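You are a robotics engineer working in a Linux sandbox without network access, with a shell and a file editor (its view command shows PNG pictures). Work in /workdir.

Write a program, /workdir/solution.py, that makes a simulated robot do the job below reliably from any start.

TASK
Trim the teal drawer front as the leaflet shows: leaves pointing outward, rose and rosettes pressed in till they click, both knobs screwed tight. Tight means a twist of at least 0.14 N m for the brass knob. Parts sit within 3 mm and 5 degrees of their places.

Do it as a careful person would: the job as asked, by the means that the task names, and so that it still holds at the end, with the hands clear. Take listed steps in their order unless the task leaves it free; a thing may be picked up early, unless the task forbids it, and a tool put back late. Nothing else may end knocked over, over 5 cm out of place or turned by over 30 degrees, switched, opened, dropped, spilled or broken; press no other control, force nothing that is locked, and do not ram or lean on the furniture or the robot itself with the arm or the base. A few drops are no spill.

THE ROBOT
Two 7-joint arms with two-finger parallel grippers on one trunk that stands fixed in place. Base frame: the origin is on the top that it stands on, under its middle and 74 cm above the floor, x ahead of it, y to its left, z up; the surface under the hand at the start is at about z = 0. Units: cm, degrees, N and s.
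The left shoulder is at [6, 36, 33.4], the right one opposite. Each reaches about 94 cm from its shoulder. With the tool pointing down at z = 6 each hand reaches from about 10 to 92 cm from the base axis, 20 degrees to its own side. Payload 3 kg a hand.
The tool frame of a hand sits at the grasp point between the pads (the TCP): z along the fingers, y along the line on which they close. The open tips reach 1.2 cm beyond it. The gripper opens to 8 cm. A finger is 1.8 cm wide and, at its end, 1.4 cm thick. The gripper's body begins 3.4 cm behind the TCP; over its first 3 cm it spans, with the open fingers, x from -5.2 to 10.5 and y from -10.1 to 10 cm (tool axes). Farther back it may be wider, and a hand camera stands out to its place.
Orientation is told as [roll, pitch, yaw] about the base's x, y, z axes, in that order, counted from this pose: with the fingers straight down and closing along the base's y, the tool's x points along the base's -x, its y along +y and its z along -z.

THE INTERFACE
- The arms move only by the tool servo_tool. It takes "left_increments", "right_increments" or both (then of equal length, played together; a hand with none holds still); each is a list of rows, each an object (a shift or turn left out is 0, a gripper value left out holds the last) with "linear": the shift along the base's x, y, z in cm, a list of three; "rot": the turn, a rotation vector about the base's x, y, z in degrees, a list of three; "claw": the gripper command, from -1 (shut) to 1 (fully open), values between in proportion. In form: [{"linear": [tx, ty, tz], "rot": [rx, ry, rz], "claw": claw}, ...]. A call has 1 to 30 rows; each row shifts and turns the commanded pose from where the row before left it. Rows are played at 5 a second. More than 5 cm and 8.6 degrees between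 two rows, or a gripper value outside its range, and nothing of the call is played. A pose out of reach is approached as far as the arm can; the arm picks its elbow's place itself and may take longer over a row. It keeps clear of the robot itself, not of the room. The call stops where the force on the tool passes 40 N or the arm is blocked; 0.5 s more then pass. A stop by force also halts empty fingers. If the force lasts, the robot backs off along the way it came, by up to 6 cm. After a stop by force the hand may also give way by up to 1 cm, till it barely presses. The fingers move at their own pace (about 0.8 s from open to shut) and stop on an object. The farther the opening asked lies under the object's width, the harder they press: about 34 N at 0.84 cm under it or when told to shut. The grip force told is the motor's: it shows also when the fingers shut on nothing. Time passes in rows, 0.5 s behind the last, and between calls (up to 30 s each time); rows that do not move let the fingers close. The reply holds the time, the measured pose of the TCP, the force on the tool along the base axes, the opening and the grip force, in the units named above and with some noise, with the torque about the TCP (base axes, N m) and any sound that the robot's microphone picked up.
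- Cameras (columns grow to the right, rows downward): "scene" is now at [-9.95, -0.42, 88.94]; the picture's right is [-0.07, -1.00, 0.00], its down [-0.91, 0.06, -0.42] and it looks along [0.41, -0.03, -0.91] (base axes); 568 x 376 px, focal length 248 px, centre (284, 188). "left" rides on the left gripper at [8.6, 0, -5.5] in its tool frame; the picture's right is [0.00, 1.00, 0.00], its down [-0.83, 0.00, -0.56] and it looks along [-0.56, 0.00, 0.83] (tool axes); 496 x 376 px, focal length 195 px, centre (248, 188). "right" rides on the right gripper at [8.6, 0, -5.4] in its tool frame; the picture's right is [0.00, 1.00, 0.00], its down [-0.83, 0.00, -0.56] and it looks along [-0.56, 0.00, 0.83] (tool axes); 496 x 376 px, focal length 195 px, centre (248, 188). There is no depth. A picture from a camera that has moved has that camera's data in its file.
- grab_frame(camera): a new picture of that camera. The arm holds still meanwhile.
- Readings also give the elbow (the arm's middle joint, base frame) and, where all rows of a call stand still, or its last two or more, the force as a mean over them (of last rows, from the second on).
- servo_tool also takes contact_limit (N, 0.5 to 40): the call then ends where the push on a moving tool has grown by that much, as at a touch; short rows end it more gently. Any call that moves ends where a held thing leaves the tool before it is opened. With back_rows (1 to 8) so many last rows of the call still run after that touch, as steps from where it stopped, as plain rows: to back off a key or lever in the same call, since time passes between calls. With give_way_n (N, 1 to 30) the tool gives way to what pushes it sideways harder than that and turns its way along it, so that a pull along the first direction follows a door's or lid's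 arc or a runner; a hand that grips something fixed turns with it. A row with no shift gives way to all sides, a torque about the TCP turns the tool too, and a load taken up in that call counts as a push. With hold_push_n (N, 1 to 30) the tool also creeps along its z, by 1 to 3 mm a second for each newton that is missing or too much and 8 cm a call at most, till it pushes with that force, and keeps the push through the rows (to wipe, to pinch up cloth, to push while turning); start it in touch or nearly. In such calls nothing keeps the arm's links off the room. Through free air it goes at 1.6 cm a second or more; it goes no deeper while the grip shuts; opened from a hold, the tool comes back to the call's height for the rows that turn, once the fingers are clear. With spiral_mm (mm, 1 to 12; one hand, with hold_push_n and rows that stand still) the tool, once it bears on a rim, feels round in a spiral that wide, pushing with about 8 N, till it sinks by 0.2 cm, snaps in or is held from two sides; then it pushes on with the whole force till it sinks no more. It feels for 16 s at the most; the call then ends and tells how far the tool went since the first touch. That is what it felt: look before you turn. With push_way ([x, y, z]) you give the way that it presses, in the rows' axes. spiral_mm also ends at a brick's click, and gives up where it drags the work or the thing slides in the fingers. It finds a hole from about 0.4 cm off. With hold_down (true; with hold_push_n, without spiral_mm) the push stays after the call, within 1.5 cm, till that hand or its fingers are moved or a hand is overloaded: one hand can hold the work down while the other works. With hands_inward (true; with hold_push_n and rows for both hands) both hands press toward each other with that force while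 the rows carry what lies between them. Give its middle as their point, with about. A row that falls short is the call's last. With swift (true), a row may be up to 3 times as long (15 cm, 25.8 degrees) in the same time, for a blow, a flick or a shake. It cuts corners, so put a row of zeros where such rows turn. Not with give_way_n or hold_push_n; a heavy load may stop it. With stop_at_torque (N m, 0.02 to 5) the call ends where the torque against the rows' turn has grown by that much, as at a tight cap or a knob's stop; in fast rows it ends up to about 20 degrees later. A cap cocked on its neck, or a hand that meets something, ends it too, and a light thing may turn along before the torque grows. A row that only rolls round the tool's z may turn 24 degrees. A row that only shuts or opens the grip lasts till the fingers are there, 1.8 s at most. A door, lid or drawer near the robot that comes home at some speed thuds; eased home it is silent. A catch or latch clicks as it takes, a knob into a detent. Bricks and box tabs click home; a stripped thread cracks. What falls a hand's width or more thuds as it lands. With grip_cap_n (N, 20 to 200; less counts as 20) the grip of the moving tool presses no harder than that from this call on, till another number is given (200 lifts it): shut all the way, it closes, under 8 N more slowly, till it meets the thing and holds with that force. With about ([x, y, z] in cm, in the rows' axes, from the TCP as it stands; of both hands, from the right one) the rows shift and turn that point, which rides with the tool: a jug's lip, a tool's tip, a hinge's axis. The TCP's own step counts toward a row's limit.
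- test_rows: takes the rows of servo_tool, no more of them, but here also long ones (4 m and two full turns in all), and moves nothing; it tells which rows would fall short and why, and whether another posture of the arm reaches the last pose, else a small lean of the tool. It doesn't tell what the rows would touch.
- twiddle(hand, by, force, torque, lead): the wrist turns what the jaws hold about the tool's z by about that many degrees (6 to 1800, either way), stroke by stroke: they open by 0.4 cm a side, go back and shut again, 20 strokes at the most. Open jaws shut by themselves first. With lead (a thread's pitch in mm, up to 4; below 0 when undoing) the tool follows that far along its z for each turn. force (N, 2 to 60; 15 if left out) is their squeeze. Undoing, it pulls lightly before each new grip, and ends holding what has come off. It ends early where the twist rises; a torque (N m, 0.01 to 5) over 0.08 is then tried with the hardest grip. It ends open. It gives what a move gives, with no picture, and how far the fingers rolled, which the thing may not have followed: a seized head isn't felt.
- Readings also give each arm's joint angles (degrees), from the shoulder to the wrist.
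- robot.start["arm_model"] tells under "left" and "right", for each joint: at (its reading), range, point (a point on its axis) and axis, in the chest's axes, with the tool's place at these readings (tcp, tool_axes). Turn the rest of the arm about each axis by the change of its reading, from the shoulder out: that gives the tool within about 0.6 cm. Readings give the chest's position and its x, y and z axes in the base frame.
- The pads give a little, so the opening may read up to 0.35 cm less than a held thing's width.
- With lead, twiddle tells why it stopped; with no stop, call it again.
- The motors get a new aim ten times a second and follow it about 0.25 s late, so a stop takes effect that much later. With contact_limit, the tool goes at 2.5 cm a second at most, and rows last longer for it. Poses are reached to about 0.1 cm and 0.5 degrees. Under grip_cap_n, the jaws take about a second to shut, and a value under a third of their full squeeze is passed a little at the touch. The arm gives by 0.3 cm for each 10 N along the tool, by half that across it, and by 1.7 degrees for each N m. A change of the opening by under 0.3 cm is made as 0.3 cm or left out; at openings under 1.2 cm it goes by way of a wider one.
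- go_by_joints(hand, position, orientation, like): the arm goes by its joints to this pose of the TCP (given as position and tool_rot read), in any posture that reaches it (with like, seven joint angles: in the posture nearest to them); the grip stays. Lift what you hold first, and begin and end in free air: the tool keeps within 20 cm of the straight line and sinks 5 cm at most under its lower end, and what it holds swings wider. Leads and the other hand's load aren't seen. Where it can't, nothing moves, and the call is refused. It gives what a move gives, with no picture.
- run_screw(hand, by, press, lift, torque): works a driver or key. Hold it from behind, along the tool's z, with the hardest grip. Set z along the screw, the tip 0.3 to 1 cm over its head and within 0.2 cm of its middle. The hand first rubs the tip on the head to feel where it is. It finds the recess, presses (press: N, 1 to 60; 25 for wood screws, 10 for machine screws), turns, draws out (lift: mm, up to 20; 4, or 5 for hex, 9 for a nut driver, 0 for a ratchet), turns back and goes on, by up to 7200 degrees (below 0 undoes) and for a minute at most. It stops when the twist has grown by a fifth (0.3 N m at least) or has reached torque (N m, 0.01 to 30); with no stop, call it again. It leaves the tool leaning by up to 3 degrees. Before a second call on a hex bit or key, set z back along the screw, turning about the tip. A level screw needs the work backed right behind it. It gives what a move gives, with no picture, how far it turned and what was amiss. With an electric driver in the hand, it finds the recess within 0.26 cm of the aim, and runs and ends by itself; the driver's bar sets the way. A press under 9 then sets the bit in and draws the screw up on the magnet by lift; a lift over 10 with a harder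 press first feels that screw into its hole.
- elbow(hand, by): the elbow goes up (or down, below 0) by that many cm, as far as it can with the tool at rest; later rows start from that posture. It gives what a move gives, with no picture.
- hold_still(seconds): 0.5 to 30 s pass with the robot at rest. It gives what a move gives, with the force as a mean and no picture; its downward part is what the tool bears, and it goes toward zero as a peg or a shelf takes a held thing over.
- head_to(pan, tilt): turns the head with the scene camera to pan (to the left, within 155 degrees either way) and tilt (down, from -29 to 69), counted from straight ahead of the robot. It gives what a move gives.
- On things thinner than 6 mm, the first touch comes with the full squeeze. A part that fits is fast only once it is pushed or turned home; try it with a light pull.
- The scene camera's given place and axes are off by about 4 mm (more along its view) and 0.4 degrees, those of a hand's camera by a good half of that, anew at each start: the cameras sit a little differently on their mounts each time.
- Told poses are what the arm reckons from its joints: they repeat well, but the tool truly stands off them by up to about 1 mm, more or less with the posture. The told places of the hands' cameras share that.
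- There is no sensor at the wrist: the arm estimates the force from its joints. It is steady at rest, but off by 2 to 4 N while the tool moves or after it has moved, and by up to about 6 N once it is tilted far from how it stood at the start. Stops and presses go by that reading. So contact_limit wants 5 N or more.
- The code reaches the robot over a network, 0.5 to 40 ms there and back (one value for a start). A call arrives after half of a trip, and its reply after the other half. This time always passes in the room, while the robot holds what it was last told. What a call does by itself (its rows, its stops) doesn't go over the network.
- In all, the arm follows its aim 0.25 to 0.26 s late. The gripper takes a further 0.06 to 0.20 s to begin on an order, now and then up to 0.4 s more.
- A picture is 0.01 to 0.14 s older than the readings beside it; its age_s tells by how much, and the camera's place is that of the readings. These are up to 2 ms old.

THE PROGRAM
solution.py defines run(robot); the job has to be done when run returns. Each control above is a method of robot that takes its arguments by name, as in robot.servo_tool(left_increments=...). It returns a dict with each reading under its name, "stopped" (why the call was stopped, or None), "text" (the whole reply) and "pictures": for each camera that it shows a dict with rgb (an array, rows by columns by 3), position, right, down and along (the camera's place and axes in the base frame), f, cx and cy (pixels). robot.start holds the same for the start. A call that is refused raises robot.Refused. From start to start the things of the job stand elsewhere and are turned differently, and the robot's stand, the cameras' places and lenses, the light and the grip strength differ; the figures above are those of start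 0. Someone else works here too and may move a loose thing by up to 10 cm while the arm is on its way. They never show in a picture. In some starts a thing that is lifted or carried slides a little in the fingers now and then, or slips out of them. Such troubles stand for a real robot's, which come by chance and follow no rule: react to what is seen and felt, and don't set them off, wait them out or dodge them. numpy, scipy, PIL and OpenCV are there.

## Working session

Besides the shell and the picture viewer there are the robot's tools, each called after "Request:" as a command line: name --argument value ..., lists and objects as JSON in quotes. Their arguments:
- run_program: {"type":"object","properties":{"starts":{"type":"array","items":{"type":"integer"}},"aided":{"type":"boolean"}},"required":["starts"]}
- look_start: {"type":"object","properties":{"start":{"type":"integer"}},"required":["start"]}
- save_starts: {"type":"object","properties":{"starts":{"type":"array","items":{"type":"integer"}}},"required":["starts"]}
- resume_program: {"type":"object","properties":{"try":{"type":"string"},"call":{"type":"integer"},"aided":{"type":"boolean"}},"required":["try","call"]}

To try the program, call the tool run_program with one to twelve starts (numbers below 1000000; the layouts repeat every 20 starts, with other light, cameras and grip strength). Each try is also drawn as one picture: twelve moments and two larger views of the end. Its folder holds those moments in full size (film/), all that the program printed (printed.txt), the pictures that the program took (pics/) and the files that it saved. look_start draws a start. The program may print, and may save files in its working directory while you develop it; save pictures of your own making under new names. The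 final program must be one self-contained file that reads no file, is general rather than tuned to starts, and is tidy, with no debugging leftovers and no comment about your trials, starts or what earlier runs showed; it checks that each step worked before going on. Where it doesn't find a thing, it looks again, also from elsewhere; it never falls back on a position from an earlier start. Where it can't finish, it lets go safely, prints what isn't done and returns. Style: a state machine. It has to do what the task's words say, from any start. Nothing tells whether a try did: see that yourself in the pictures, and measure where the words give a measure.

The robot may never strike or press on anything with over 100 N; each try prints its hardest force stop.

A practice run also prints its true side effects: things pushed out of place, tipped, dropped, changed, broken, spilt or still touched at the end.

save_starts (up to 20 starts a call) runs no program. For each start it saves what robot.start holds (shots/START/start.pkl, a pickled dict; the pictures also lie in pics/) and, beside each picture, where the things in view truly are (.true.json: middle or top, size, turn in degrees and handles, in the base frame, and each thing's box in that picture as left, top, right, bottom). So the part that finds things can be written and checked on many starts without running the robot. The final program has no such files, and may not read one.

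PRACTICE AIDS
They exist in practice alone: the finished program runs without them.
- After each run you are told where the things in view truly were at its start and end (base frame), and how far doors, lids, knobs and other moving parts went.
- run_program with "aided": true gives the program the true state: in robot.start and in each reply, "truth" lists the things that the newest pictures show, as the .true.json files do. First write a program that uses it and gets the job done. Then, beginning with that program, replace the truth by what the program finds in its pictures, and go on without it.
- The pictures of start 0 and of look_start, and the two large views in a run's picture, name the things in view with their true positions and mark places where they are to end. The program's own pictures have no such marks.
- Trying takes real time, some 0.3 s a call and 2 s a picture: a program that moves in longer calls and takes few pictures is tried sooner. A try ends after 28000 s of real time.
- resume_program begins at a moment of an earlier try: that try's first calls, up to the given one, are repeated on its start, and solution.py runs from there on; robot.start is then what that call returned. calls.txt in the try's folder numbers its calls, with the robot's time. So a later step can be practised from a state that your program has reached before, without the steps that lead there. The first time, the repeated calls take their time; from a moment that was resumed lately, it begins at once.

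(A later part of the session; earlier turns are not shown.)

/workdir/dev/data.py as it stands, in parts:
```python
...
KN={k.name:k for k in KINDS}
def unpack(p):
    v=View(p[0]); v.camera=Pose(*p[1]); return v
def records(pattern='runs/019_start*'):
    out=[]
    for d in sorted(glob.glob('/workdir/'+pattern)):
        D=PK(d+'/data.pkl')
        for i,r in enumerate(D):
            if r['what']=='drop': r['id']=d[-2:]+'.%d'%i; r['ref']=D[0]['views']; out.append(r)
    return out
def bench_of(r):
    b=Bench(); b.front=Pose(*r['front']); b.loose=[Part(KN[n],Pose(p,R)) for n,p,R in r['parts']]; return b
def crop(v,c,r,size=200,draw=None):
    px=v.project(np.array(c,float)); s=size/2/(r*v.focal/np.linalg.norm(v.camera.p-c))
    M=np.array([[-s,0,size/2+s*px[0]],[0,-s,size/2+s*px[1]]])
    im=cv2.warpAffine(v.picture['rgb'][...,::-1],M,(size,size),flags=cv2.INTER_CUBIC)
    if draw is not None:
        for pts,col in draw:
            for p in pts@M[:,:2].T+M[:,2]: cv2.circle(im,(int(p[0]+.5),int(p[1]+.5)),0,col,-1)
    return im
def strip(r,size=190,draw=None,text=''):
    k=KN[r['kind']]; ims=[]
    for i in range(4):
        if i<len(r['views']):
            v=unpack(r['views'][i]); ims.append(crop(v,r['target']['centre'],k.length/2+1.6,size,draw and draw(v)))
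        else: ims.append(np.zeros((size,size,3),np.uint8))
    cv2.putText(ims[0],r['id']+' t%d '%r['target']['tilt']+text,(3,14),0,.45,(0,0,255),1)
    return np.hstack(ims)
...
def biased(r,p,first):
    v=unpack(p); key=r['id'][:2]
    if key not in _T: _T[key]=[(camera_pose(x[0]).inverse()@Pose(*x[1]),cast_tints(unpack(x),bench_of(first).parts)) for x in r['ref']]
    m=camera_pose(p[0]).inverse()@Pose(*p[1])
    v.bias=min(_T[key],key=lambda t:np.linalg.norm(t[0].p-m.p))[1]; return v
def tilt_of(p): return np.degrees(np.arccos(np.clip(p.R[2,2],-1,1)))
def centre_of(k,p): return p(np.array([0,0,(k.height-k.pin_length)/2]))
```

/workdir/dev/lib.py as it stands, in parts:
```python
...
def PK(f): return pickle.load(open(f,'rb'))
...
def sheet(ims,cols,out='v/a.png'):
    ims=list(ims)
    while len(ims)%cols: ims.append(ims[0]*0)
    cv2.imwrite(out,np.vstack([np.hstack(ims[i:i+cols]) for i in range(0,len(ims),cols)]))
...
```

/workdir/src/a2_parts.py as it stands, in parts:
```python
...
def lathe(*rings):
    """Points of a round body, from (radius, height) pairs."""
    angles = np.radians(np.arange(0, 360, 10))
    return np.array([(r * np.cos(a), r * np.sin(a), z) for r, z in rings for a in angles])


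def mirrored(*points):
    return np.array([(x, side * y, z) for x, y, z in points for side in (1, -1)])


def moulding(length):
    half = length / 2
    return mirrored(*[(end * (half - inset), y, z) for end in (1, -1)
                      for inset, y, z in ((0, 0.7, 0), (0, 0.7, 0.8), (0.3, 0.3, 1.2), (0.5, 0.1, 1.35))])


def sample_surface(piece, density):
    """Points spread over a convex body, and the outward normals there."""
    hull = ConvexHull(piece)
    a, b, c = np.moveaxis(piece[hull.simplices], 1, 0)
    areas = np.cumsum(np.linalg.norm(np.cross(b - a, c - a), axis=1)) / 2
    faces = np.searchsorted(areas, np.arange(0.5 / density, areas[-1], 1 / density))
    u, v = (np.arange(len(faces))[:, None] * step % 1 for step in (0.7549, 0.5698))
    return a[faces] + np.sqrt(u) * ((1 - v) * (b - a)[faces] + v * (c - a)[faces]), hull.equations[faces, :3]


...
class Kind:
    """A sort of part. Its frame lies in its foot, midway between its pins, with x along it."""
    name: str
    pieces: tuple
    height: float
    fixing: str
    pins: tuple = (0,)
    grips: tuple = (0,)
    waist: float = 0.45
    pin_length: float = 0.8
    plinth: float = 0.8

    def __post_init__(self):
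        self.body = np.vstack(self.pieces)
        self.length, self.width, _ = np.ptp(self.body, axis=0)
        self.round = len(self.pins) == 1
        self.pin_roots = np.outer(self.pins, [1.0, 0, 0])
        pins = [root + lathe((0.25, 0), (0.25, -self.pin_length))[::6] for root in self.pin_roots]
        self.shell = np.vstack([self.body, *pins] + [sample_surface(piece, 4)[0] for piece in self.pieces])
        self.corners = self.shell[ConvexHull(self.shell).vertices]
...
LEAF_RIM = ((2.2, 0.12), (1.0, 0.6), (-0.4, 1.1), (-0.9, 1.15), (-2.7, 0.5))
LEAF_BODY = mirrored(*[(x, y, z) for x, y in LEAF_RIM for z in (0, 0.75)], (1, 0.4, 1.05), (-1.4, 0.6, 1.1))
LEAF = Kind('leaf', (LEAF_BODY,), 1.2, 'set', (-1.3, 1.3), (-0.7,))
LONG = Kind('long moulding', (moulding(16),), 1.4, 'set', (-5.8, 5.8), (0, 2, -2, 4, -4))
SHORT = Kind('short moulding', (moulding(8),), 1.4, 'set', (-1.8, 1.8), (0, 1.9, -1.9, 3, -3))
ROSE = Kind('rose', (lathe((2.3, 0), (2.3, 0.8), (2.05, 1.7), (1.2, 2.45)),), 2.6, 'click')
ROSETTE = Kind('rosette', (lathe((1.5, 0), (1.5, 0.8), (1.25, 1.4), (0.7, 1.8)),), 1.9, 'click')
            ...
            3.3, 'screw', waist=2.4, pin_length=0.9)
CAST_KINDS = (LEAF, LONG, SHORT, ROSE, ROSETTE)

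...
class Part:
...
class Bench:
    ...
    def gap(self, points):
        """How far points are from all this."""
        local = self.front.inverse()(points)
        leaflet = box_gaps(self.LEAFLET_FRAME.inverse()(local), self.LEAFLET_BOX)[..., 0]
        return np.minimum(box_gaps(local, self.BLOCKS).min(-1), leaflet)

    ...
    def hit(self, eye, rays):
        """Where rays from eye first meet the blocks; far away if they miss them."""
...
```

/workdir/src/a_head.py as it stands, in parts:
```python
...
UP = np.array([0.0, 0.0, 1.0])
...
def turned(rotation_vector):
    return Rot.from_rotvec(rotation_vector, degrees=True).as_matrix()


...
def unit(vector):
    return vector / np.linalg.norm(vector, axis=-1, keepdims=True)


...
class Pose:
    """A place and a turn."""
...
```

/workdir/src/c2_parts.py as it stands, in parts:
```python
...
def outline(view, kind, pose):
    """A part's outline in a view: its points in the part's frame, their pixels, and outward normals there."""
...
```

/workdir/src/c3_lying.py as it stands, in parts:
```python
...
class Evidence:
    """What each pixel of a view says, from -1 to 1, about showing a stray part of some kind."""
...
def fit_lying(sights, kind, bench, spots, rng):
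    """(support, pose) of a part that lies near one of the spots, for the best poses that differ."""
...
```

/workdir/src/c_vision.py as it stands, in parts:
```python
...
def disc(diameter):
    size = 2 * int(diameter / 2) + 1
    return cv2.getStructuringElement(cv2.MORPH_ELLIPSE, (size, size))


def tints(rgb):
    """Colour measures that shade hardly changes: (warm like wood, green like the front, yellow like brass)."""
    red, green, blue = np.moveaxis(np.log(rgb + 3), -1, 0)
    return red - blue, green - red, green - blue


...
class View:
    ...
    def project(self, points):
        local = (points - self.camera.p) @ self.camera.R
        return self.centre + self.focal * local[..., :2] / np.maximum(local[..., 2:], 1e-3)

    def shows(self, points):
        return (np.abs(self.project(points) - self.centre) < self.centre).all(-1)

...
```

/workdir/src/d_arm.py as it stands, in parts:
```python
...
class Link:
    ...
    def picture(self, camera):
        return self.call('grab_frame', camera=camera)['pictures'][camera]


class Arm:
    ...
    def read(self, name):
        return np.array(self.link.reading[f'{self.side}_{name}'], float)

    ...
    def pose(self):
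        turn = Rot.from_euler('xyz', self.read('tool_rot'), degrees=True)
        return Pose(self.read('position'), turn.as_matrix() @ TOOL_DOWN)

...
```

View /workdir/v/a.png

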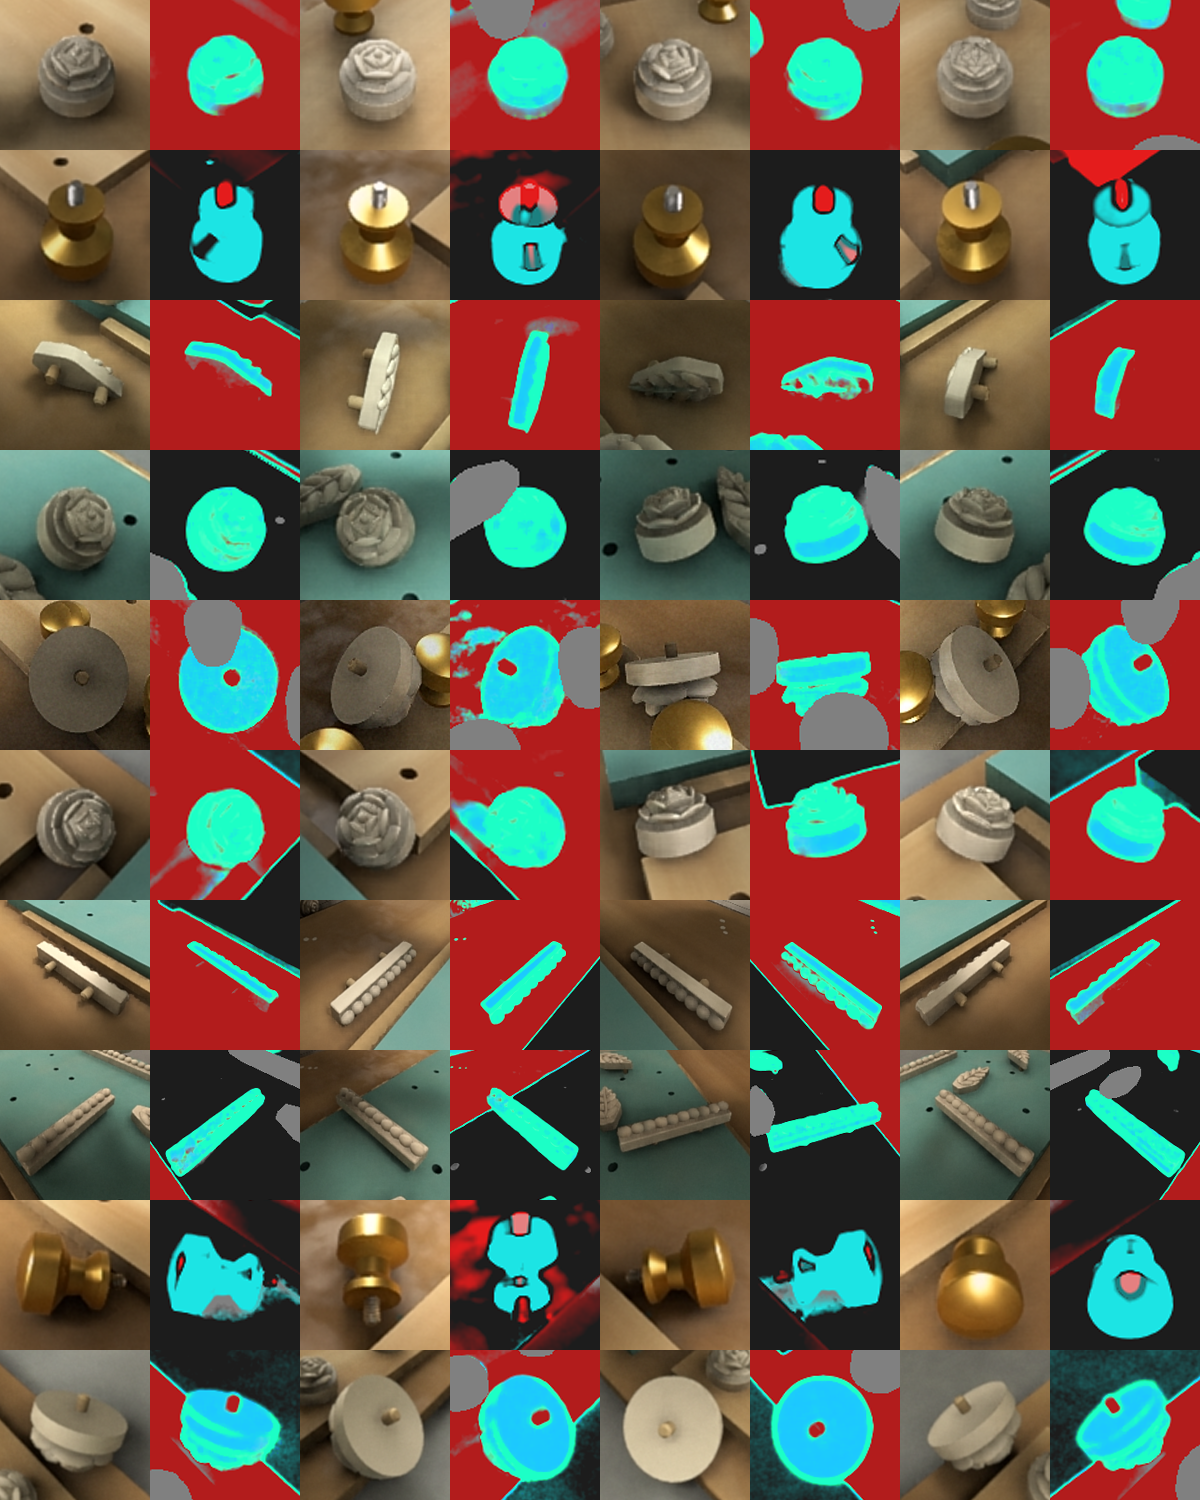

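```bash
cd /workdir && cat > dev/s4.py <<'E'
exec(open('/workdir/dev/data.py').read())
from multiprocessing import Pool
cv2.setNumThreads(1)
R=records(); F={}
for r in R: F.setdefault(r['id'][:2],r)
OLD=PK('/workdir/dev/fits.pkl') if os.path.exists('/workdir/dev/fits.pkl') else {}
def bench_full(r):
    b=bench_of(r)
    for q in R:
        if q['id'][:2]==r['id'][:2] and int(q['id'][3:])<int(r['id'][3:]) and q['id'] in OLD:
            p,Rr=OLD[q['id']][1:]; b.loose.append(Part(KN[q['kind']],Pose(p,Rr)))
    return b
def one(i):
    r=R[i]; k=KN[r['kind']]; b=bench_full(r); t=time.time()
    views=[biased(r,p,F[r['id'][:2]]) for p in r['views']]
    rng=np.random.default_rng(i)
    fits=fit_lying([Evidence(v,k,b) for v in views],k,b,r['spot']+rng.normal(0,.4,(50,3)),rng)
    s,p=fits[0]; e=centre_of(k,p)-r['target']['centre']; dt=tilt_of(p)-r['target']['tilt']
    alt=[f[0] for f in fits if np.degrees(np.arccos(np.clip(f[1].R[:,2]@p.R[:,2],-1,1)))>25]
    txt='%-6s %-8s t%3d s%.2f alt %.2f err %s dtilt %4.0f %s %.1fs'%(r['id'],r['kind'][:7],r['target']['tilt'],s,max(alt,default=0),np.round(e,2),dt,'BAD' if abs(dt)>10 or np.linalg.norm(e)>.4 else '',time.time()-t)
    im=strip(r,150,lambda v:[(outline(v,k,p)[1],(0,0,255)),(v.project(p(np.vstack([k.pin_roots-UP*z for z in np.arange(0,.81,.1)]))),(255,0,0))],'%d'%tilt_of(p))
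    return r['id'],txt,im,(s,p.p,p.R),np.r_[e,dt]
if __name__=='__main__':
    I=[i for i,r in enumerate(R) if r['target'] and r['views'] and (len(sys.argv)<2 or r['id'] in sys.argv or r['kind'].split()[0] in sys.argv)]
    I.sort(key=lambda i:R[i]['kind'])
    with Pool(2) as P: out=P.map(one,I,1)
    for o in out:
        if 'BAD' in o[1] or len(I)<30: print(o[1])
    E=np.array([o[4] for o in out]); K=np.array([R[i]['kind'] for i in I]); S=np.array([o[3][0] for o in out])
    for k in sorted(set(K)): print(k,'median',np.median(E[K==k],0).round(2),'p80',np.percentile(abs(E[K==k]),80,axis=0).round(2),'score',np.percentile(S[K==k],[0,20,50]).round(2))
    bad=[o[2] for o in out if 'BAD' in o[1] or len(I)<17]
    if bad: sheet(bad[:20],2)
    OLD.update({o[0]:o[3] for o in out}); pickle.dump(OLD,open('/workdir/dev/fits.pkl','wb'))
E
export OMP_NUM_THREADS=1 OPENBLAS_NUM_THREADS=1; time python3 dev/s4.py
```

```text
multiprocessing.pool.RemoteTraceback: 
"""
Traceback (most recent call last):
  File "/workdir/dev/s4.py", line 17, in one
    fits=fit_lying([Evidence(v,k,b) for v in views],k,b,r['spot']+rng.normal(0,.4,(50,3)),rng)
  File "/workdir/src/c3_lying.py", line 85, in fit_lying
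    coarse, fine = Skin(kind, 120), Skin(kind, 600)
                   ~~~~^^^^^^^^^^^
  File "/workdir/src/c3_lying.py", line 27, in __init__
    self.covers = np.any([self.meets(piece, -BEARINGS) for piece in kind.pieces], axis=0) & (self.looks == PIN)
                  ~~~~~~~~~~~~~~~~~~~~~~~~~~~~~~~~~~~~~~~~~~~~~~~~~~~~~~~~~~~~~~~~~~~~~~~~^~~~~~~~~~~~~~~~~~~~~
ValueError: operands could not be broadcast together with shapes (145,729) (145,) 
"""

The above exception was the direct cause of the following exception:

Traceback (most recent call last):
  File "/workdir/dev/s4.py", line 26, in <module>
    with Pool(2) as P: out=P.map(one,I,1)
                           ~~~~~^^^^^^^^^
ValueError: operands could not be broadcast together with shapes (145,729) (145,) 

real	0m24.742s
user	0m48.037s
sys	0m0.351s
```

```bash
cd /workdir && sed -i 's/axis=0) & (self.looks == PIN)$/axis=0) \& (self.looks == PIN)[:, None]/' src/c3_lying.py && export OMP_NUM_THREADS=1 OPENBLAS_NUM_THREADS=1; time python3 dev/s4.py
```

```text
22.11  knob     t  0 s0.52 alt 0.43 err [-0.1  -0.04 -0.39] dtilt    2 BAD 4.6s
21.2   leaf     t 90 s0.58 alt 0.00 err [-0.31  0.19 -0.06] dtilt  -13 BAD 4.7s
24.2   leaf     t  0 s1.20 alt 0.00 err [ 0.34 -0.2   0.13] dtilt    2 BAD 4.5s
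21.7   long mo  t 91 s0.96 alt 0.00 err [-0.1   0.15 -0.16] dtilt  -13 BAD 4.6s
22.7   long mo  t133 s0.74 alt 0.73 err [-0.14 -0.22 -0.51] dtilt -129 BAD 4.9s
22.8   long mo  t180 s0.77 alt 0.00 err [-0.06  0.16 -0.31] dtilt -100 BAD 4.7s
24.7   long mo  t130 s0.68 alt 0.67 err [ 0.13  0.09 -0.39] dtilt  -91 BAD 5.0s
25.6   long mo  t 90 s0.56 alt 0.00 err [-0.65 -0.12 -0.07] dtilt  -16 BAD 5.1s
25.7   long mo  t130 s0.85 alt 0.81 err [-0.01 -0.13 -0.08] dtilt  -14 BAD 4.9s
26.4   long mo  t  6 s0.77 alt 0.76 err [-0.01 -0.19  0.1 ] dtilt   18 BAD 4.7s
27.5   long mo  t 90 s1.04 alt 0.96 err [ 0.04 -0.07 -0.05] dtilt  -12 BAD 4.8s
23.5   rosette  t 88 s0.67 alt 0.53 err [ 0.9  -4.    1.18] dtilt  -26 BAD 4.0s
20.11  short m  t  0 s1.02 alt 0.00 err [-0.19  0.    0.06] dtilt   28 BAD 4.7s
21.9   short m  t  0 s0.61 alt 0.58 err [-0.09 -0.12  0.09] dtilt   27 BAD 5.0s
23.10  short m  t 90 s0.71 alt 0.00 err [-0.15 -0.22 -0.07] dtilt  -22 BAD 4.9s
24.9   short m  t  0 s0.75 alt 0.73 err [ 0.05 -0.21  0.11] dtilt   41 BAD 4.8s
25.9   short m  t  0 s0.66 alt 0.00 err [-0.02  0.04  0.05] dtilt   14 BAD 5.1s
26.6   short m  t  0 s0.87 alt 0.85 err [-0.   -0.27  0.06] dtilt   30 BAD 4.9s
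27.7   short m  t  0 s0.72 alt 0.72 err [-0.07 -0.08  0.15] dtilt   21 BAD 5.1s
knob median [-0.09 -0.01 -0.16  1.68] p80 [0.16 0.08 0.29 4.94] score [0.47 0.54 0.64]
leaf median [ 0.05 -0.2   0.04  1.81] p80 [0.23 0.28 0.11 8.99] score [0.58 0.78 1.14]
long moulding median [ -0.03  -0.06  -0.08 -10.61] p80 [ 0.13  0.15  0.22 47.13] score [0.56 0.64 0.77]
rose median [-0.06 -0.02 -0.07  0.57] p80 [0.12 0.13 0.07 3.39] score [0.8  0.89 1.01]
rosette median [-0.02 -0.01 -0.02  2.68] p80 [0.14 0.1  0.09 6.14] score [0.67 1.04 1.1 ]
short moulding median [-0.07 -0.08  0.06  9.09] p80 [ 0.13  0.18  0.1  27.66] score [0.61 0.71 0.76]
real	3m26.737s
user	5m59.593s
sys	0m36.136s
```

View /workdir/v/a.png

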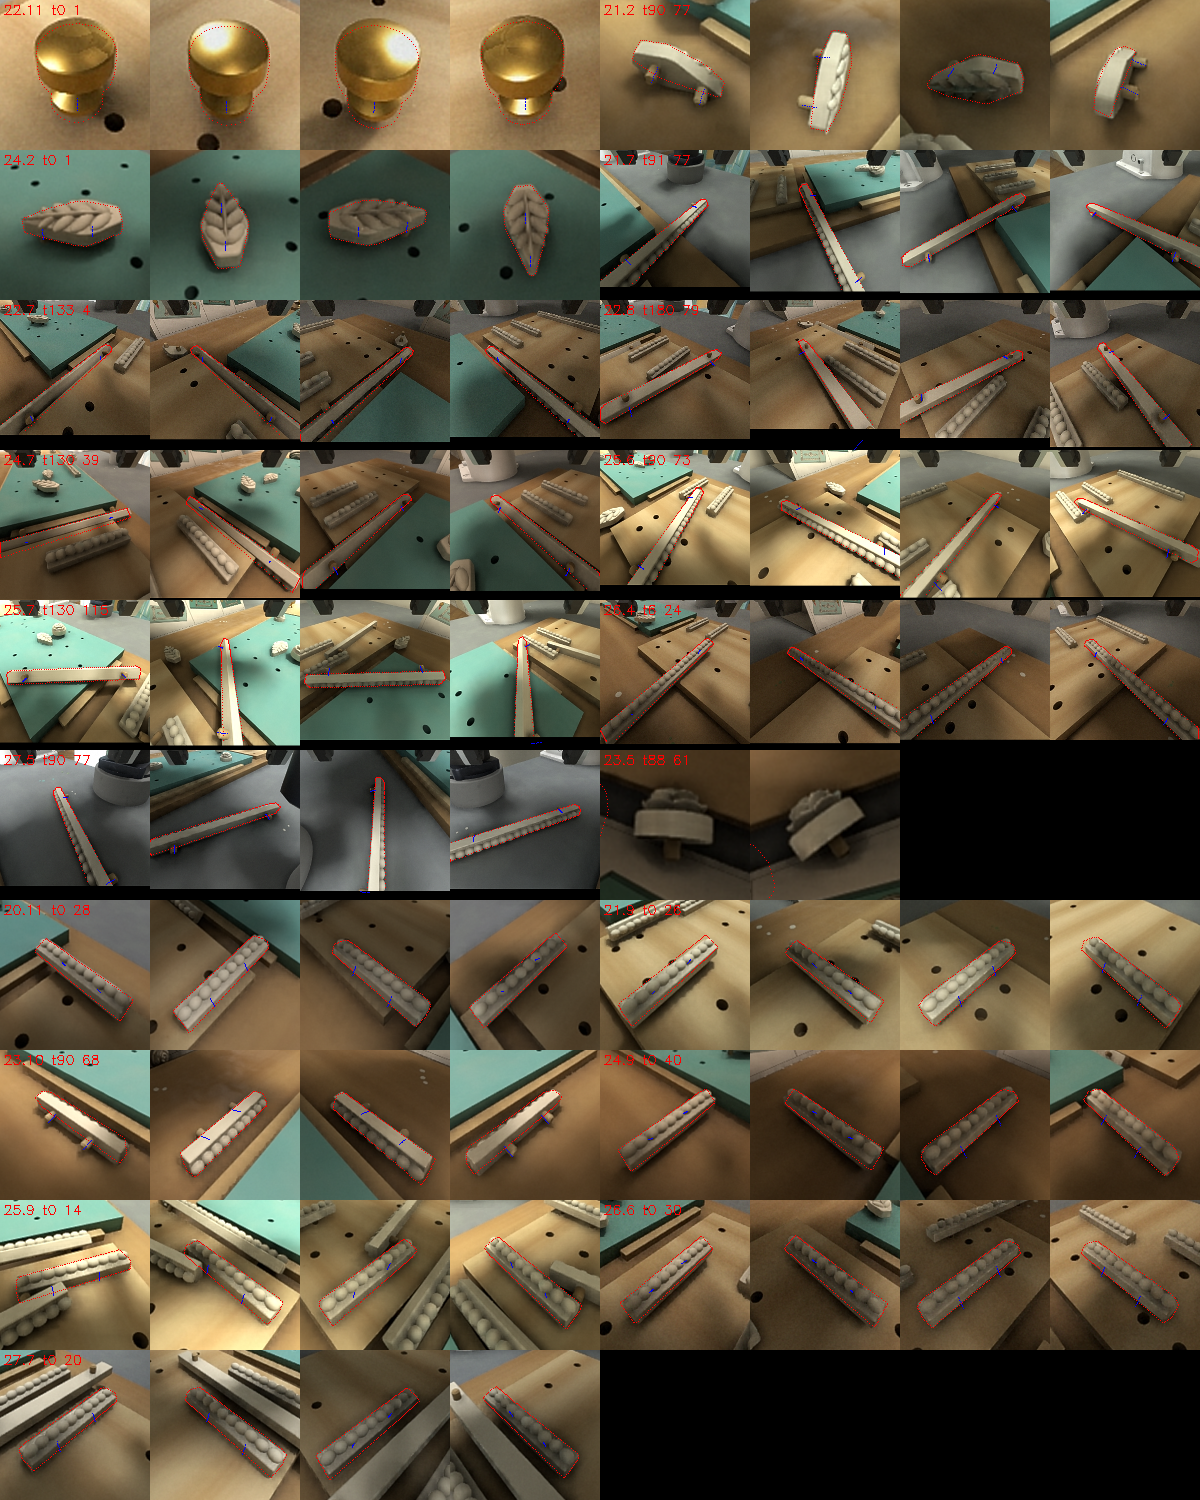

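```bash
cd /workdir && cat > dev/s5.py <<'E'
exec(open('/workdir/dev/data.py').read())
R={r['id']:r for r in records()}; OLD=PK('dev/fits.pkl'); ims=[]
for i,j,rad in (('23.10',1,4.5),('23.10',0,4.5),('24.8',2,4.5),('24.11',0,2.6),('27.9',1,2.6),('26.8',2,2.6),('22.1',2,3),('22.4',1,2.2),('21.2',1,3),('22.3',0,3),('25.1',3,3),('27.4',2,2.2)):
    r=R[i]; v=unpack(r['views'][j]); k=KN[r['kind']]; p=Pose(*OLD[i][1:])
    v.picture=dict(v.picture,rgb=(255*(v.picture['rgb']/255.)**.7).astype(np.uint8))
    ims.append(crop(v,r['target']['centre'],rad,380,[(outline(v,k,p)[1],(0,0,255))]))
sheet(ims,3)
E
python3 dev/s5.py
```

```text
(no output)
```

View /workdir/v/a.png

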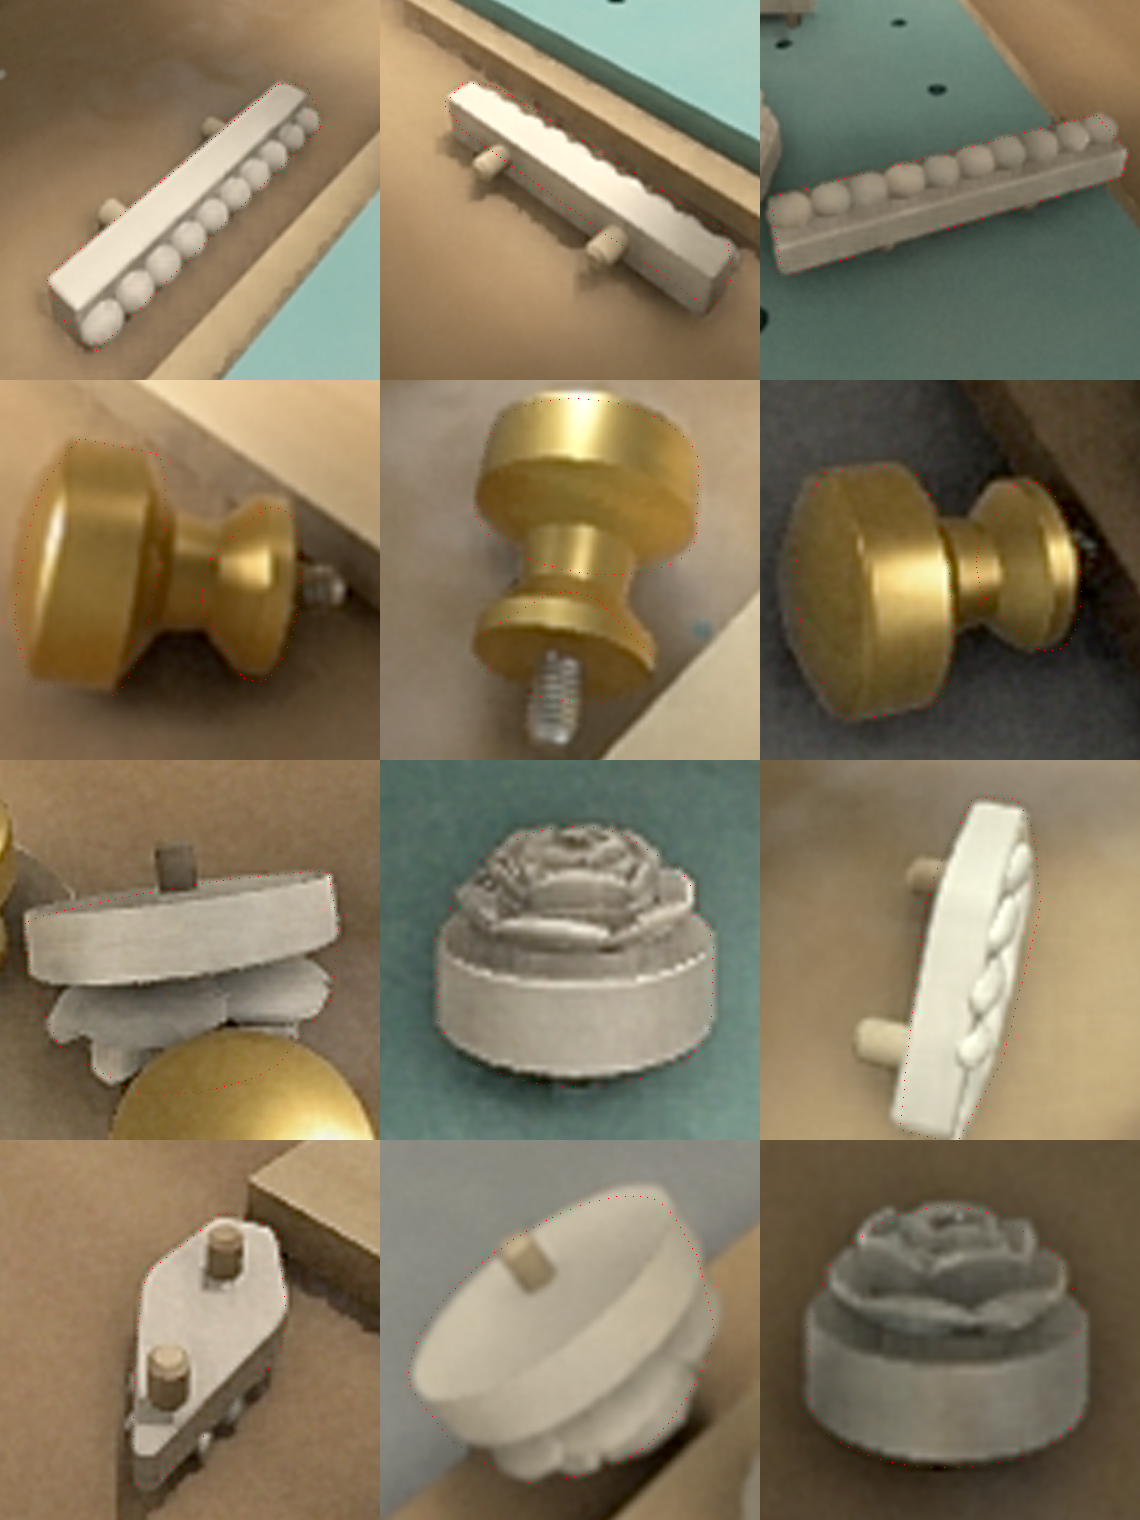

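```bash
cd /workdir && cp -r src src_v3 && python3 - <<'E'
s=open('/workdir/src/a2_parts.py').read()
a=s.index('def moulding'); b=s.index('def sample_surface')
s=s[:a]+'''def moulding(length):
    """A bar, and the row of beads on it."""
    ends = (length / 2, -length / 2)
    beads = lathe(*[(0.38, end - np.sign(end) * 0.25) for end in ends], *[(0.15, end) for end in ends])[::3, ::-1]
    return mirrored(*product(ends, [0.7], (0, 0.9))), beads + 0.98 * UP


'''+s[b:]
s=s.replace("(moulding(16),)","moulding(16)").replace("(moulding(8),)","moulding(8)")
a=s.index("ROSE = Kind"); b=s.index('CAST_KINDS')
s=s[:a]+'''ROSE = Kind('rose', (lathe((2.3, 0), (2.3, 0.95)), lathe((1.5, 0.95), (2.05, 1.7), (1.2, 2.45))), 2.6, 'click')
ROSETTE = Kind('rosette', (lathe((1.5, 0), (1.5, 0.95)), lathe((1.1, 0.95), (1.25, 1.4), (0.7, 1.8))), 1.9, 'click')
KNOB_BODY = (lathe((1.1, 0), (1.1, 0.25), (0.58, 0.8)), lathe((0.58, 0.8), (0.58, 1.4)),
             lathe((0.58, 1.4), (1.5, 1.95), (1.5, 2.95), (0.8, 3.22)))
KNOB = Kind('knob', KNOB_BODY, 3.3, 'screw', waist=2.4, pin_length=0.9)
'''+s[b:]
s=s.replace("    plinth: float = 0.8\n","")
s=s.replace("for x, y in LEAF_RIM for z in (0, 0.75)], (1, 0.4, 1.05), (-1.4, 0.6, 1.1))","for x, y in LEAF_RIM for z in (0, 0.8)], (1, 0.4, 1.05), (-1.4, 0.6, 1.1))")
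s=s.replace("\n\n\n    def hit","\n\n    def hit")
open('/workdir/src/a2_parts.py','w').write(s)
E
cat > src/c3_lying.py <<'E'
# ---------------------------------------------------------------- finding a part that lies anyhow

BEARINGS = np.array(list(product(range(-4, 5), repeat=3))) + 0.01


def cast_tints(view, parts):
    """The tints that the cast parts have in this camera."""
    tops = np.vstack([part.pose(lathe((0.25, 0.8 * part.kind.height))) for part in parts if part.kind is not KNOB])
    columns, rows = view.project(tops[view.shows(tops)]).round().astype(int).T
    return np.median(np.array(tints(view.rgb))[:, rows, columns], axis=1)


def ramp(values, zero, one):
    return np.clip((values - zero) / (one - zero), -1, 1)


class Skin:
    """Points all over a kind of part, with what a picture should show there and the bearings from which it can."""

    def __init__(self, kind, count):
        pieces = [*kind.pieces, *(root + lathe((0.25, 0), (0.25, -kind.pin_length))[::3] for root in kind.pin_roots)]
        density = count / sum(ConvexHull(piece).area for piece in kind.pieces)
        samples = [sample_surface(piece, density * (1 if piece[:, 2].max() > 0 else 4)) for piece in pieces]
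        self.points, self.normals = (np.vstack(column) for column in zip(*samples))
        self.pin = self.points[:, 2] < -0.01
        self.relief = np.select([self.pin, self.points[:, 2] > 0.96], [0, 1], -1) * (kind is not KNOB)
        self.grain = unit(np.cross(self.normals, UP) * (kind not in (LONG, SHORT)) + [1e-3, 0, 0])
        self.areas = np.where(self.pin, PINW, 4) / count
        self.shows = ~np.any([self.meets(piece, BEARINGS) for piece in pieces], axis=0)
        self.covers = np.any([self.meets(piece, -BEARINGS) for piece in kind.pieces], axis=0)

    def meets(self, piece, bearings):
        """Whether the ray from each point along each bearing runs through a convex piece."""
        planes = np.unique(ConvexHull(piece).equations.round(3), axis=0)
        enter, leave = np.full((2, len(self.points), len(bearings)), [[[0.03]], [[np.inf]]])
        for *normal, offset in planes:
            slopes = bearings @ normal + 1e-9
            crossing = -(self.points @ normal + offset + 0.02)[:, None] / slopes
            enter = np.where(slopes < 0, np.maximum(enter, crossing), enter)
            leave = np.where(slopes > 0, np.minimum(leave, crossing), leave)
        return enter < leave

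PINW=float(os.environ.get('PINW',2)); REL=float(os.environ.get('REL',.4)); E0=float(os.environ.get('E0',.3)); SIDE=float(os.environ.get('SIDE',.3))
class Evidence:
    """What each pixel of a view says, from -1 to 1, about showing a stray part of some kind."""

    def __init__(self, view, kind, bench):
        self.view = view
        rgb = cv2.GaussianBlur(view.rgb, (0, 0), 0.6)
        warm, green, yellow = (tint - bias for tint, bias in zip(tints(rgb), view.bias))
        self.ground = bench.hit(view.camera.p, view.rays(np.stack(np.meshgrid(*map(np.arange, rgb.shape[1::-1])), -1)))
        if kind is KNOB:
            gleam = np.minimum(ramp(rgb[..., 1], 200, 230), ramp(green, 0, 0.04))
            top = side = np.maximum(ramp(yellow, 0.52, 0.62), np.minimum(gleam, 0.3))
            pin = ramp(warm, 0.15, 0.05)
        else:
            table = cv2.dilate((self.ground[..., 2] < 0.5).astype(np.uint8), disc(9))
            pale = ramp(warm + np.where(table, 0.12, 0.25), 0, 0.06)
            top = np.minimum(pale, ramp(warm, 0.15, 0.09))
            side = np.minimum(pale, np.interp(warm, [0.09, 0.18, SIDE, SIDE + 0.1], [1, 0.3, 0, -1]))
            pin = np.minimum(ramp(warm, 0.15, 0.25), 0.5)
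        trust = np.clip(rgb.mean(-1) / 15 - 0.5, 0, 1)
        for part in bench.parts:
            if view.shows(part.pose.p):
                hull = cv2.convexHull(view.project(part.pose(part.kind.corners)).round().astype(np.int32))
                cv2.fillConvexPoly(trust, hull, 0)
                cv2.polylines(trust, [hull], True, 0, 3)
        depth = np.linalg.norm(self.ground - view.camera.p, axis=-1)
        self.odds = np.dstack([top * trust, side * trust, pin * trust, depth]).astype(np.float32)
        down, across = np.gradient(np.log(rgb.mean(-1) + 8))
        self.texture = cv2.GaussianBlur(np.dstack([across * across, 2 * across * down, down * down]), (0, 0), 1.5)

    def support(self, skin, places, turns):
        """How well the picture bears out a part at each of many poses: about 1 at best."""
        turns_back = turns.transpose(0, 2, 1)
        points = places[:, None] + skin.points @ turns_back
        rays = (self.view.camera.p - places)[:, None] @ turns - skin.points
        ranges = np.sqrt(np.einsum('pnk,pnk->pn', rays, rays))
        bearing = np.arange(len(skin.points)), (np.rint(rays * (4 / ranges[..., None])) @ [81, 9, 1] + 364).astype(int)
        pixels = self.view.project(points).astype(np.float32)
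        top, side, pin, depth = np.moveaxis(cv2.remap(self.odds, pixels, None, cv2.INTER_LINEAR), -1, 0)
        body = np.where(turns[:, 2] @ skin.normals.T > 0.5, top, side)
        u, v = np.moveaxis(self.view.project(points + skin.grain @ turns_back) - pixels, -1, 0)
        uu, uv, vv = np.moveaxis(cv2.remap(self.texture, pixels, None, cv2.INTER_LINEAR), -1, 0)
        rough = ramp(np.sqrt(np.abs(uu * u * u + uv * u * v + vv * v * v)), E0, 1.6 * E0)
        odds = np.where(skin.pin, pin - skin.covers[bearing] * side, body + REL * skin.relief * rough * (body > 0))
        facing = np.maximum(np.einsum('pnk,nk->pn', rays, skin.normals), 0) / ranges
        return (odds * facing * skin.shows[bearing] * (ranges < depth + 0.5)) @ skin.areas


def fit_lying(sights, kind, bench, spots, rng):
    """(support, pose) of a part that lies near one of the spots, for the best poses that differ."""
    coarse, fine = Skin(kind, 150), Skin(kind, 700)
    middle = kind.corners.mean(0) * [0, 0, 1]

    def support(skin, centres, turns):
        places = centres - turns @ middle
        gaps = bench.gap(places[:, None] + coarse.points[~coarse.pin][::3] @ turns.transpose(0, 2, 1)).min(1)
        return np.mean([sight.support(skin, places, turns) for sight in sights], 0) - np.maximum(-0.15 - gaps, 0)

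    count = 5000
    turns = Rot.random(count, rng)
    if not kind.round:
        turns = Rot.from_euler('ZYX', rng.uniform(-1, 1, (count, 3)) * [180, 6, 180], degrees=True)
    turns = turns.as_matrix()
    centres = spots[rng.integers(len(spots), size=count)] + rng.normal(0, 0.3, (count, 3))
    best = np.argsort(-support(coarse, centres, turns))[:60]
    centres, turns = centres[best], turns[best]
    for skin, kept, strides in ((coarse, 60, np.geomspace(0.6, 0.15, 12)), (fine, 12, np.geomspace(0.2, 0.03, 16))):
        centres, turns = centres[:kept], turns[:kept]
        for stride in strides:
            steps = rng.normal(0, stride, (kept, 16, 6)) * (rng.random((kept, 16, 6)) < 0.5) * (np.arange(16) > 0)[:, None]
            swings = steps[..., 3:] * 120 / [kind.width, kind.length, kind.length]
            tried = (centres[:, None] + steps[..., :3]).reshape(-1, 3), (turns[:, None] @ turned(swings.reshape(-1, 3)).reshape(kept, 16, 3, 3)).reshape(-1, 3, 3)
            scores = support(skin, *tried).reshape(kept, 16)
            order = np.argsort(-scores.max(1))
            centres, turns = (values[16 * order + scores.argmax(1)[order]] for values in tried)
    return [(score, Pose(centre - turn @ middle, turn)) for score, centre, turn in zip(np.sort(scores.max(1))[::-1], centres, turns)]
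E
sed -i 's/def centre_of(k,p): return p(np.array(\[0,0,/def centre_of(k,p): return p(np.array([-.25*(k is LEAF),0,/' dev/data.py
export OMP_NUM_THREADS=1 OPENBLAS_NUM_THREADS=1; time python3 dev/s4.py long short
```

```text
20.8   long mo  t130 s0.61 alt 0.00 err [-0.15  0.02 -0.13] dtilt  -10 BAD 4.9s
21.7   long mo  t 91 s0.78 alt 0.00 err [-0.    0.13 -0.1 ] dtilt   -7  4.8s
21.8   long mo  t 64 s0.57 alt 0.00 err [-0.07  0.12 -0.06] dtilt   -4  4.7s
22.7   long mo  t133 s0.64 alt 0.00 err [-0.05  0.06 -0.2 ] dtilt  -26 BAD 4.8s
22.8   long mo  t180 s0.67 alt 0.00 err [-0.17  0.23 -0.24] dtilt  -93 BAD 4.9s
23.7   long mo  t 13 s0.57 alt 0.00 err [-0.17  0.09 -0.02] dtilt   -0  4.8s
23.8   long mo  t180 s0.67 alt 0.00 err [-0.   -0.06 -0.09] dtilt   -2  4.8s
24.7   long mo  t130 s0.66 alt 0.00 err [ 0.13  0.43 -0.3 ] dtilt  -44 BAD 4.9s
25.6   long mo  t 90 s0.64 alt 0.00 err [-0.01 -0.03 -0.06] dtilt   -2  4.9s
25.7   long mo  t130 s0.76 alt 0.00 err [-0.06 -0.07 -0.06] dtilt  -12 BAD 4.7s
26.4   long mo  t  6 s0.65 alt 0.00 err [-0.09 -0.06  0.01] dtilt    1  4.9s
26.5   long mo  t  0 s0.81 alt 0.00 err [ 0.01 -0.13 -0.06] dtilt    1  4.9s
27.5   long mo  t 90 s0.86 alt 0.00 err [-0.04 -0.17 -0.04] dtilt  -18 BAD 4.8s
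27.6   long mo  t130 s0.75 alt 0.00 err [-0.05 -0.08 -0.09] dtilt  -22 BAD 5.0s
20.10  short m  t 42 s0.66 alt 0.00 err [-0.03  0.07  0.04] dtilt  -16 BAD 5.1s
20.11  short m  t  0 s0.87 alt 0.00 err [-0.14  0.13 -0.07] dtilt    3  5.0s
21.9   short m  t  0 s0.60 alt 0.00 err [-0.23  0.02 -0.05] dtilt    1  5.3s
21.10  short m  t  0 s0.51 alt 0.00 err [-0.26 -0.02 -0.06] dtilt    7  5.1s
22.9   short m  t  0 s0.62 alt 0.00 err [-0.2   0.   -0.05] dtilt    0  5.6s
23.10  short m  t 90 s0.72 alt 0.00 err [-0.07 -0.08 -0.03] dtilt   -3  5.1s
24.8   short m  t  0 s0.90 alt 0.00 err [-0.01 -0.07 -0.  ] dtilt    3  5.2s
24.9   short m  t  0 s0.67 alt 0.00 err [-0.05  0.01  0.01] dtilt    1  5.3s
25.9   short m  t  0 s0.55 alt 0.00 err [-0.01  0.   -0.05] dtilt    6  5.0s
26.6   short m  t  0 s0.74 alt 0.00 err [ 0.02 -0.16 -0.04] dtilt    6  5.3s
26.7   short m  t 12 s0.63 alt 0.00 err [ 0.18 -0.07 -0.03] dtilt   -1  5.2s
27.7   short m  t  0 s0.44 alt 0.00 err [-0.05 -0.27  0.13] dtilt   16 BAD 5.3s
27.8   short m  t  0 s0.66 alt 0.00 err [-0.09 -0.1  -0.06] dtilt    1  5.1s
long moulding median [-0.05 -0.   -0.08 -8.34] p80 [ 0.14  0.15  0.16 23.92] score [0.57 0.63 0.66]
short moulding median [-0.05 -0.02 -0.04  0.97] p80 [0.19 0.12 0.06 6.58] score [0.44 0.57 0.66]
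real	1m10.731s
user	2m6.281s
sys	0m5.022s
```

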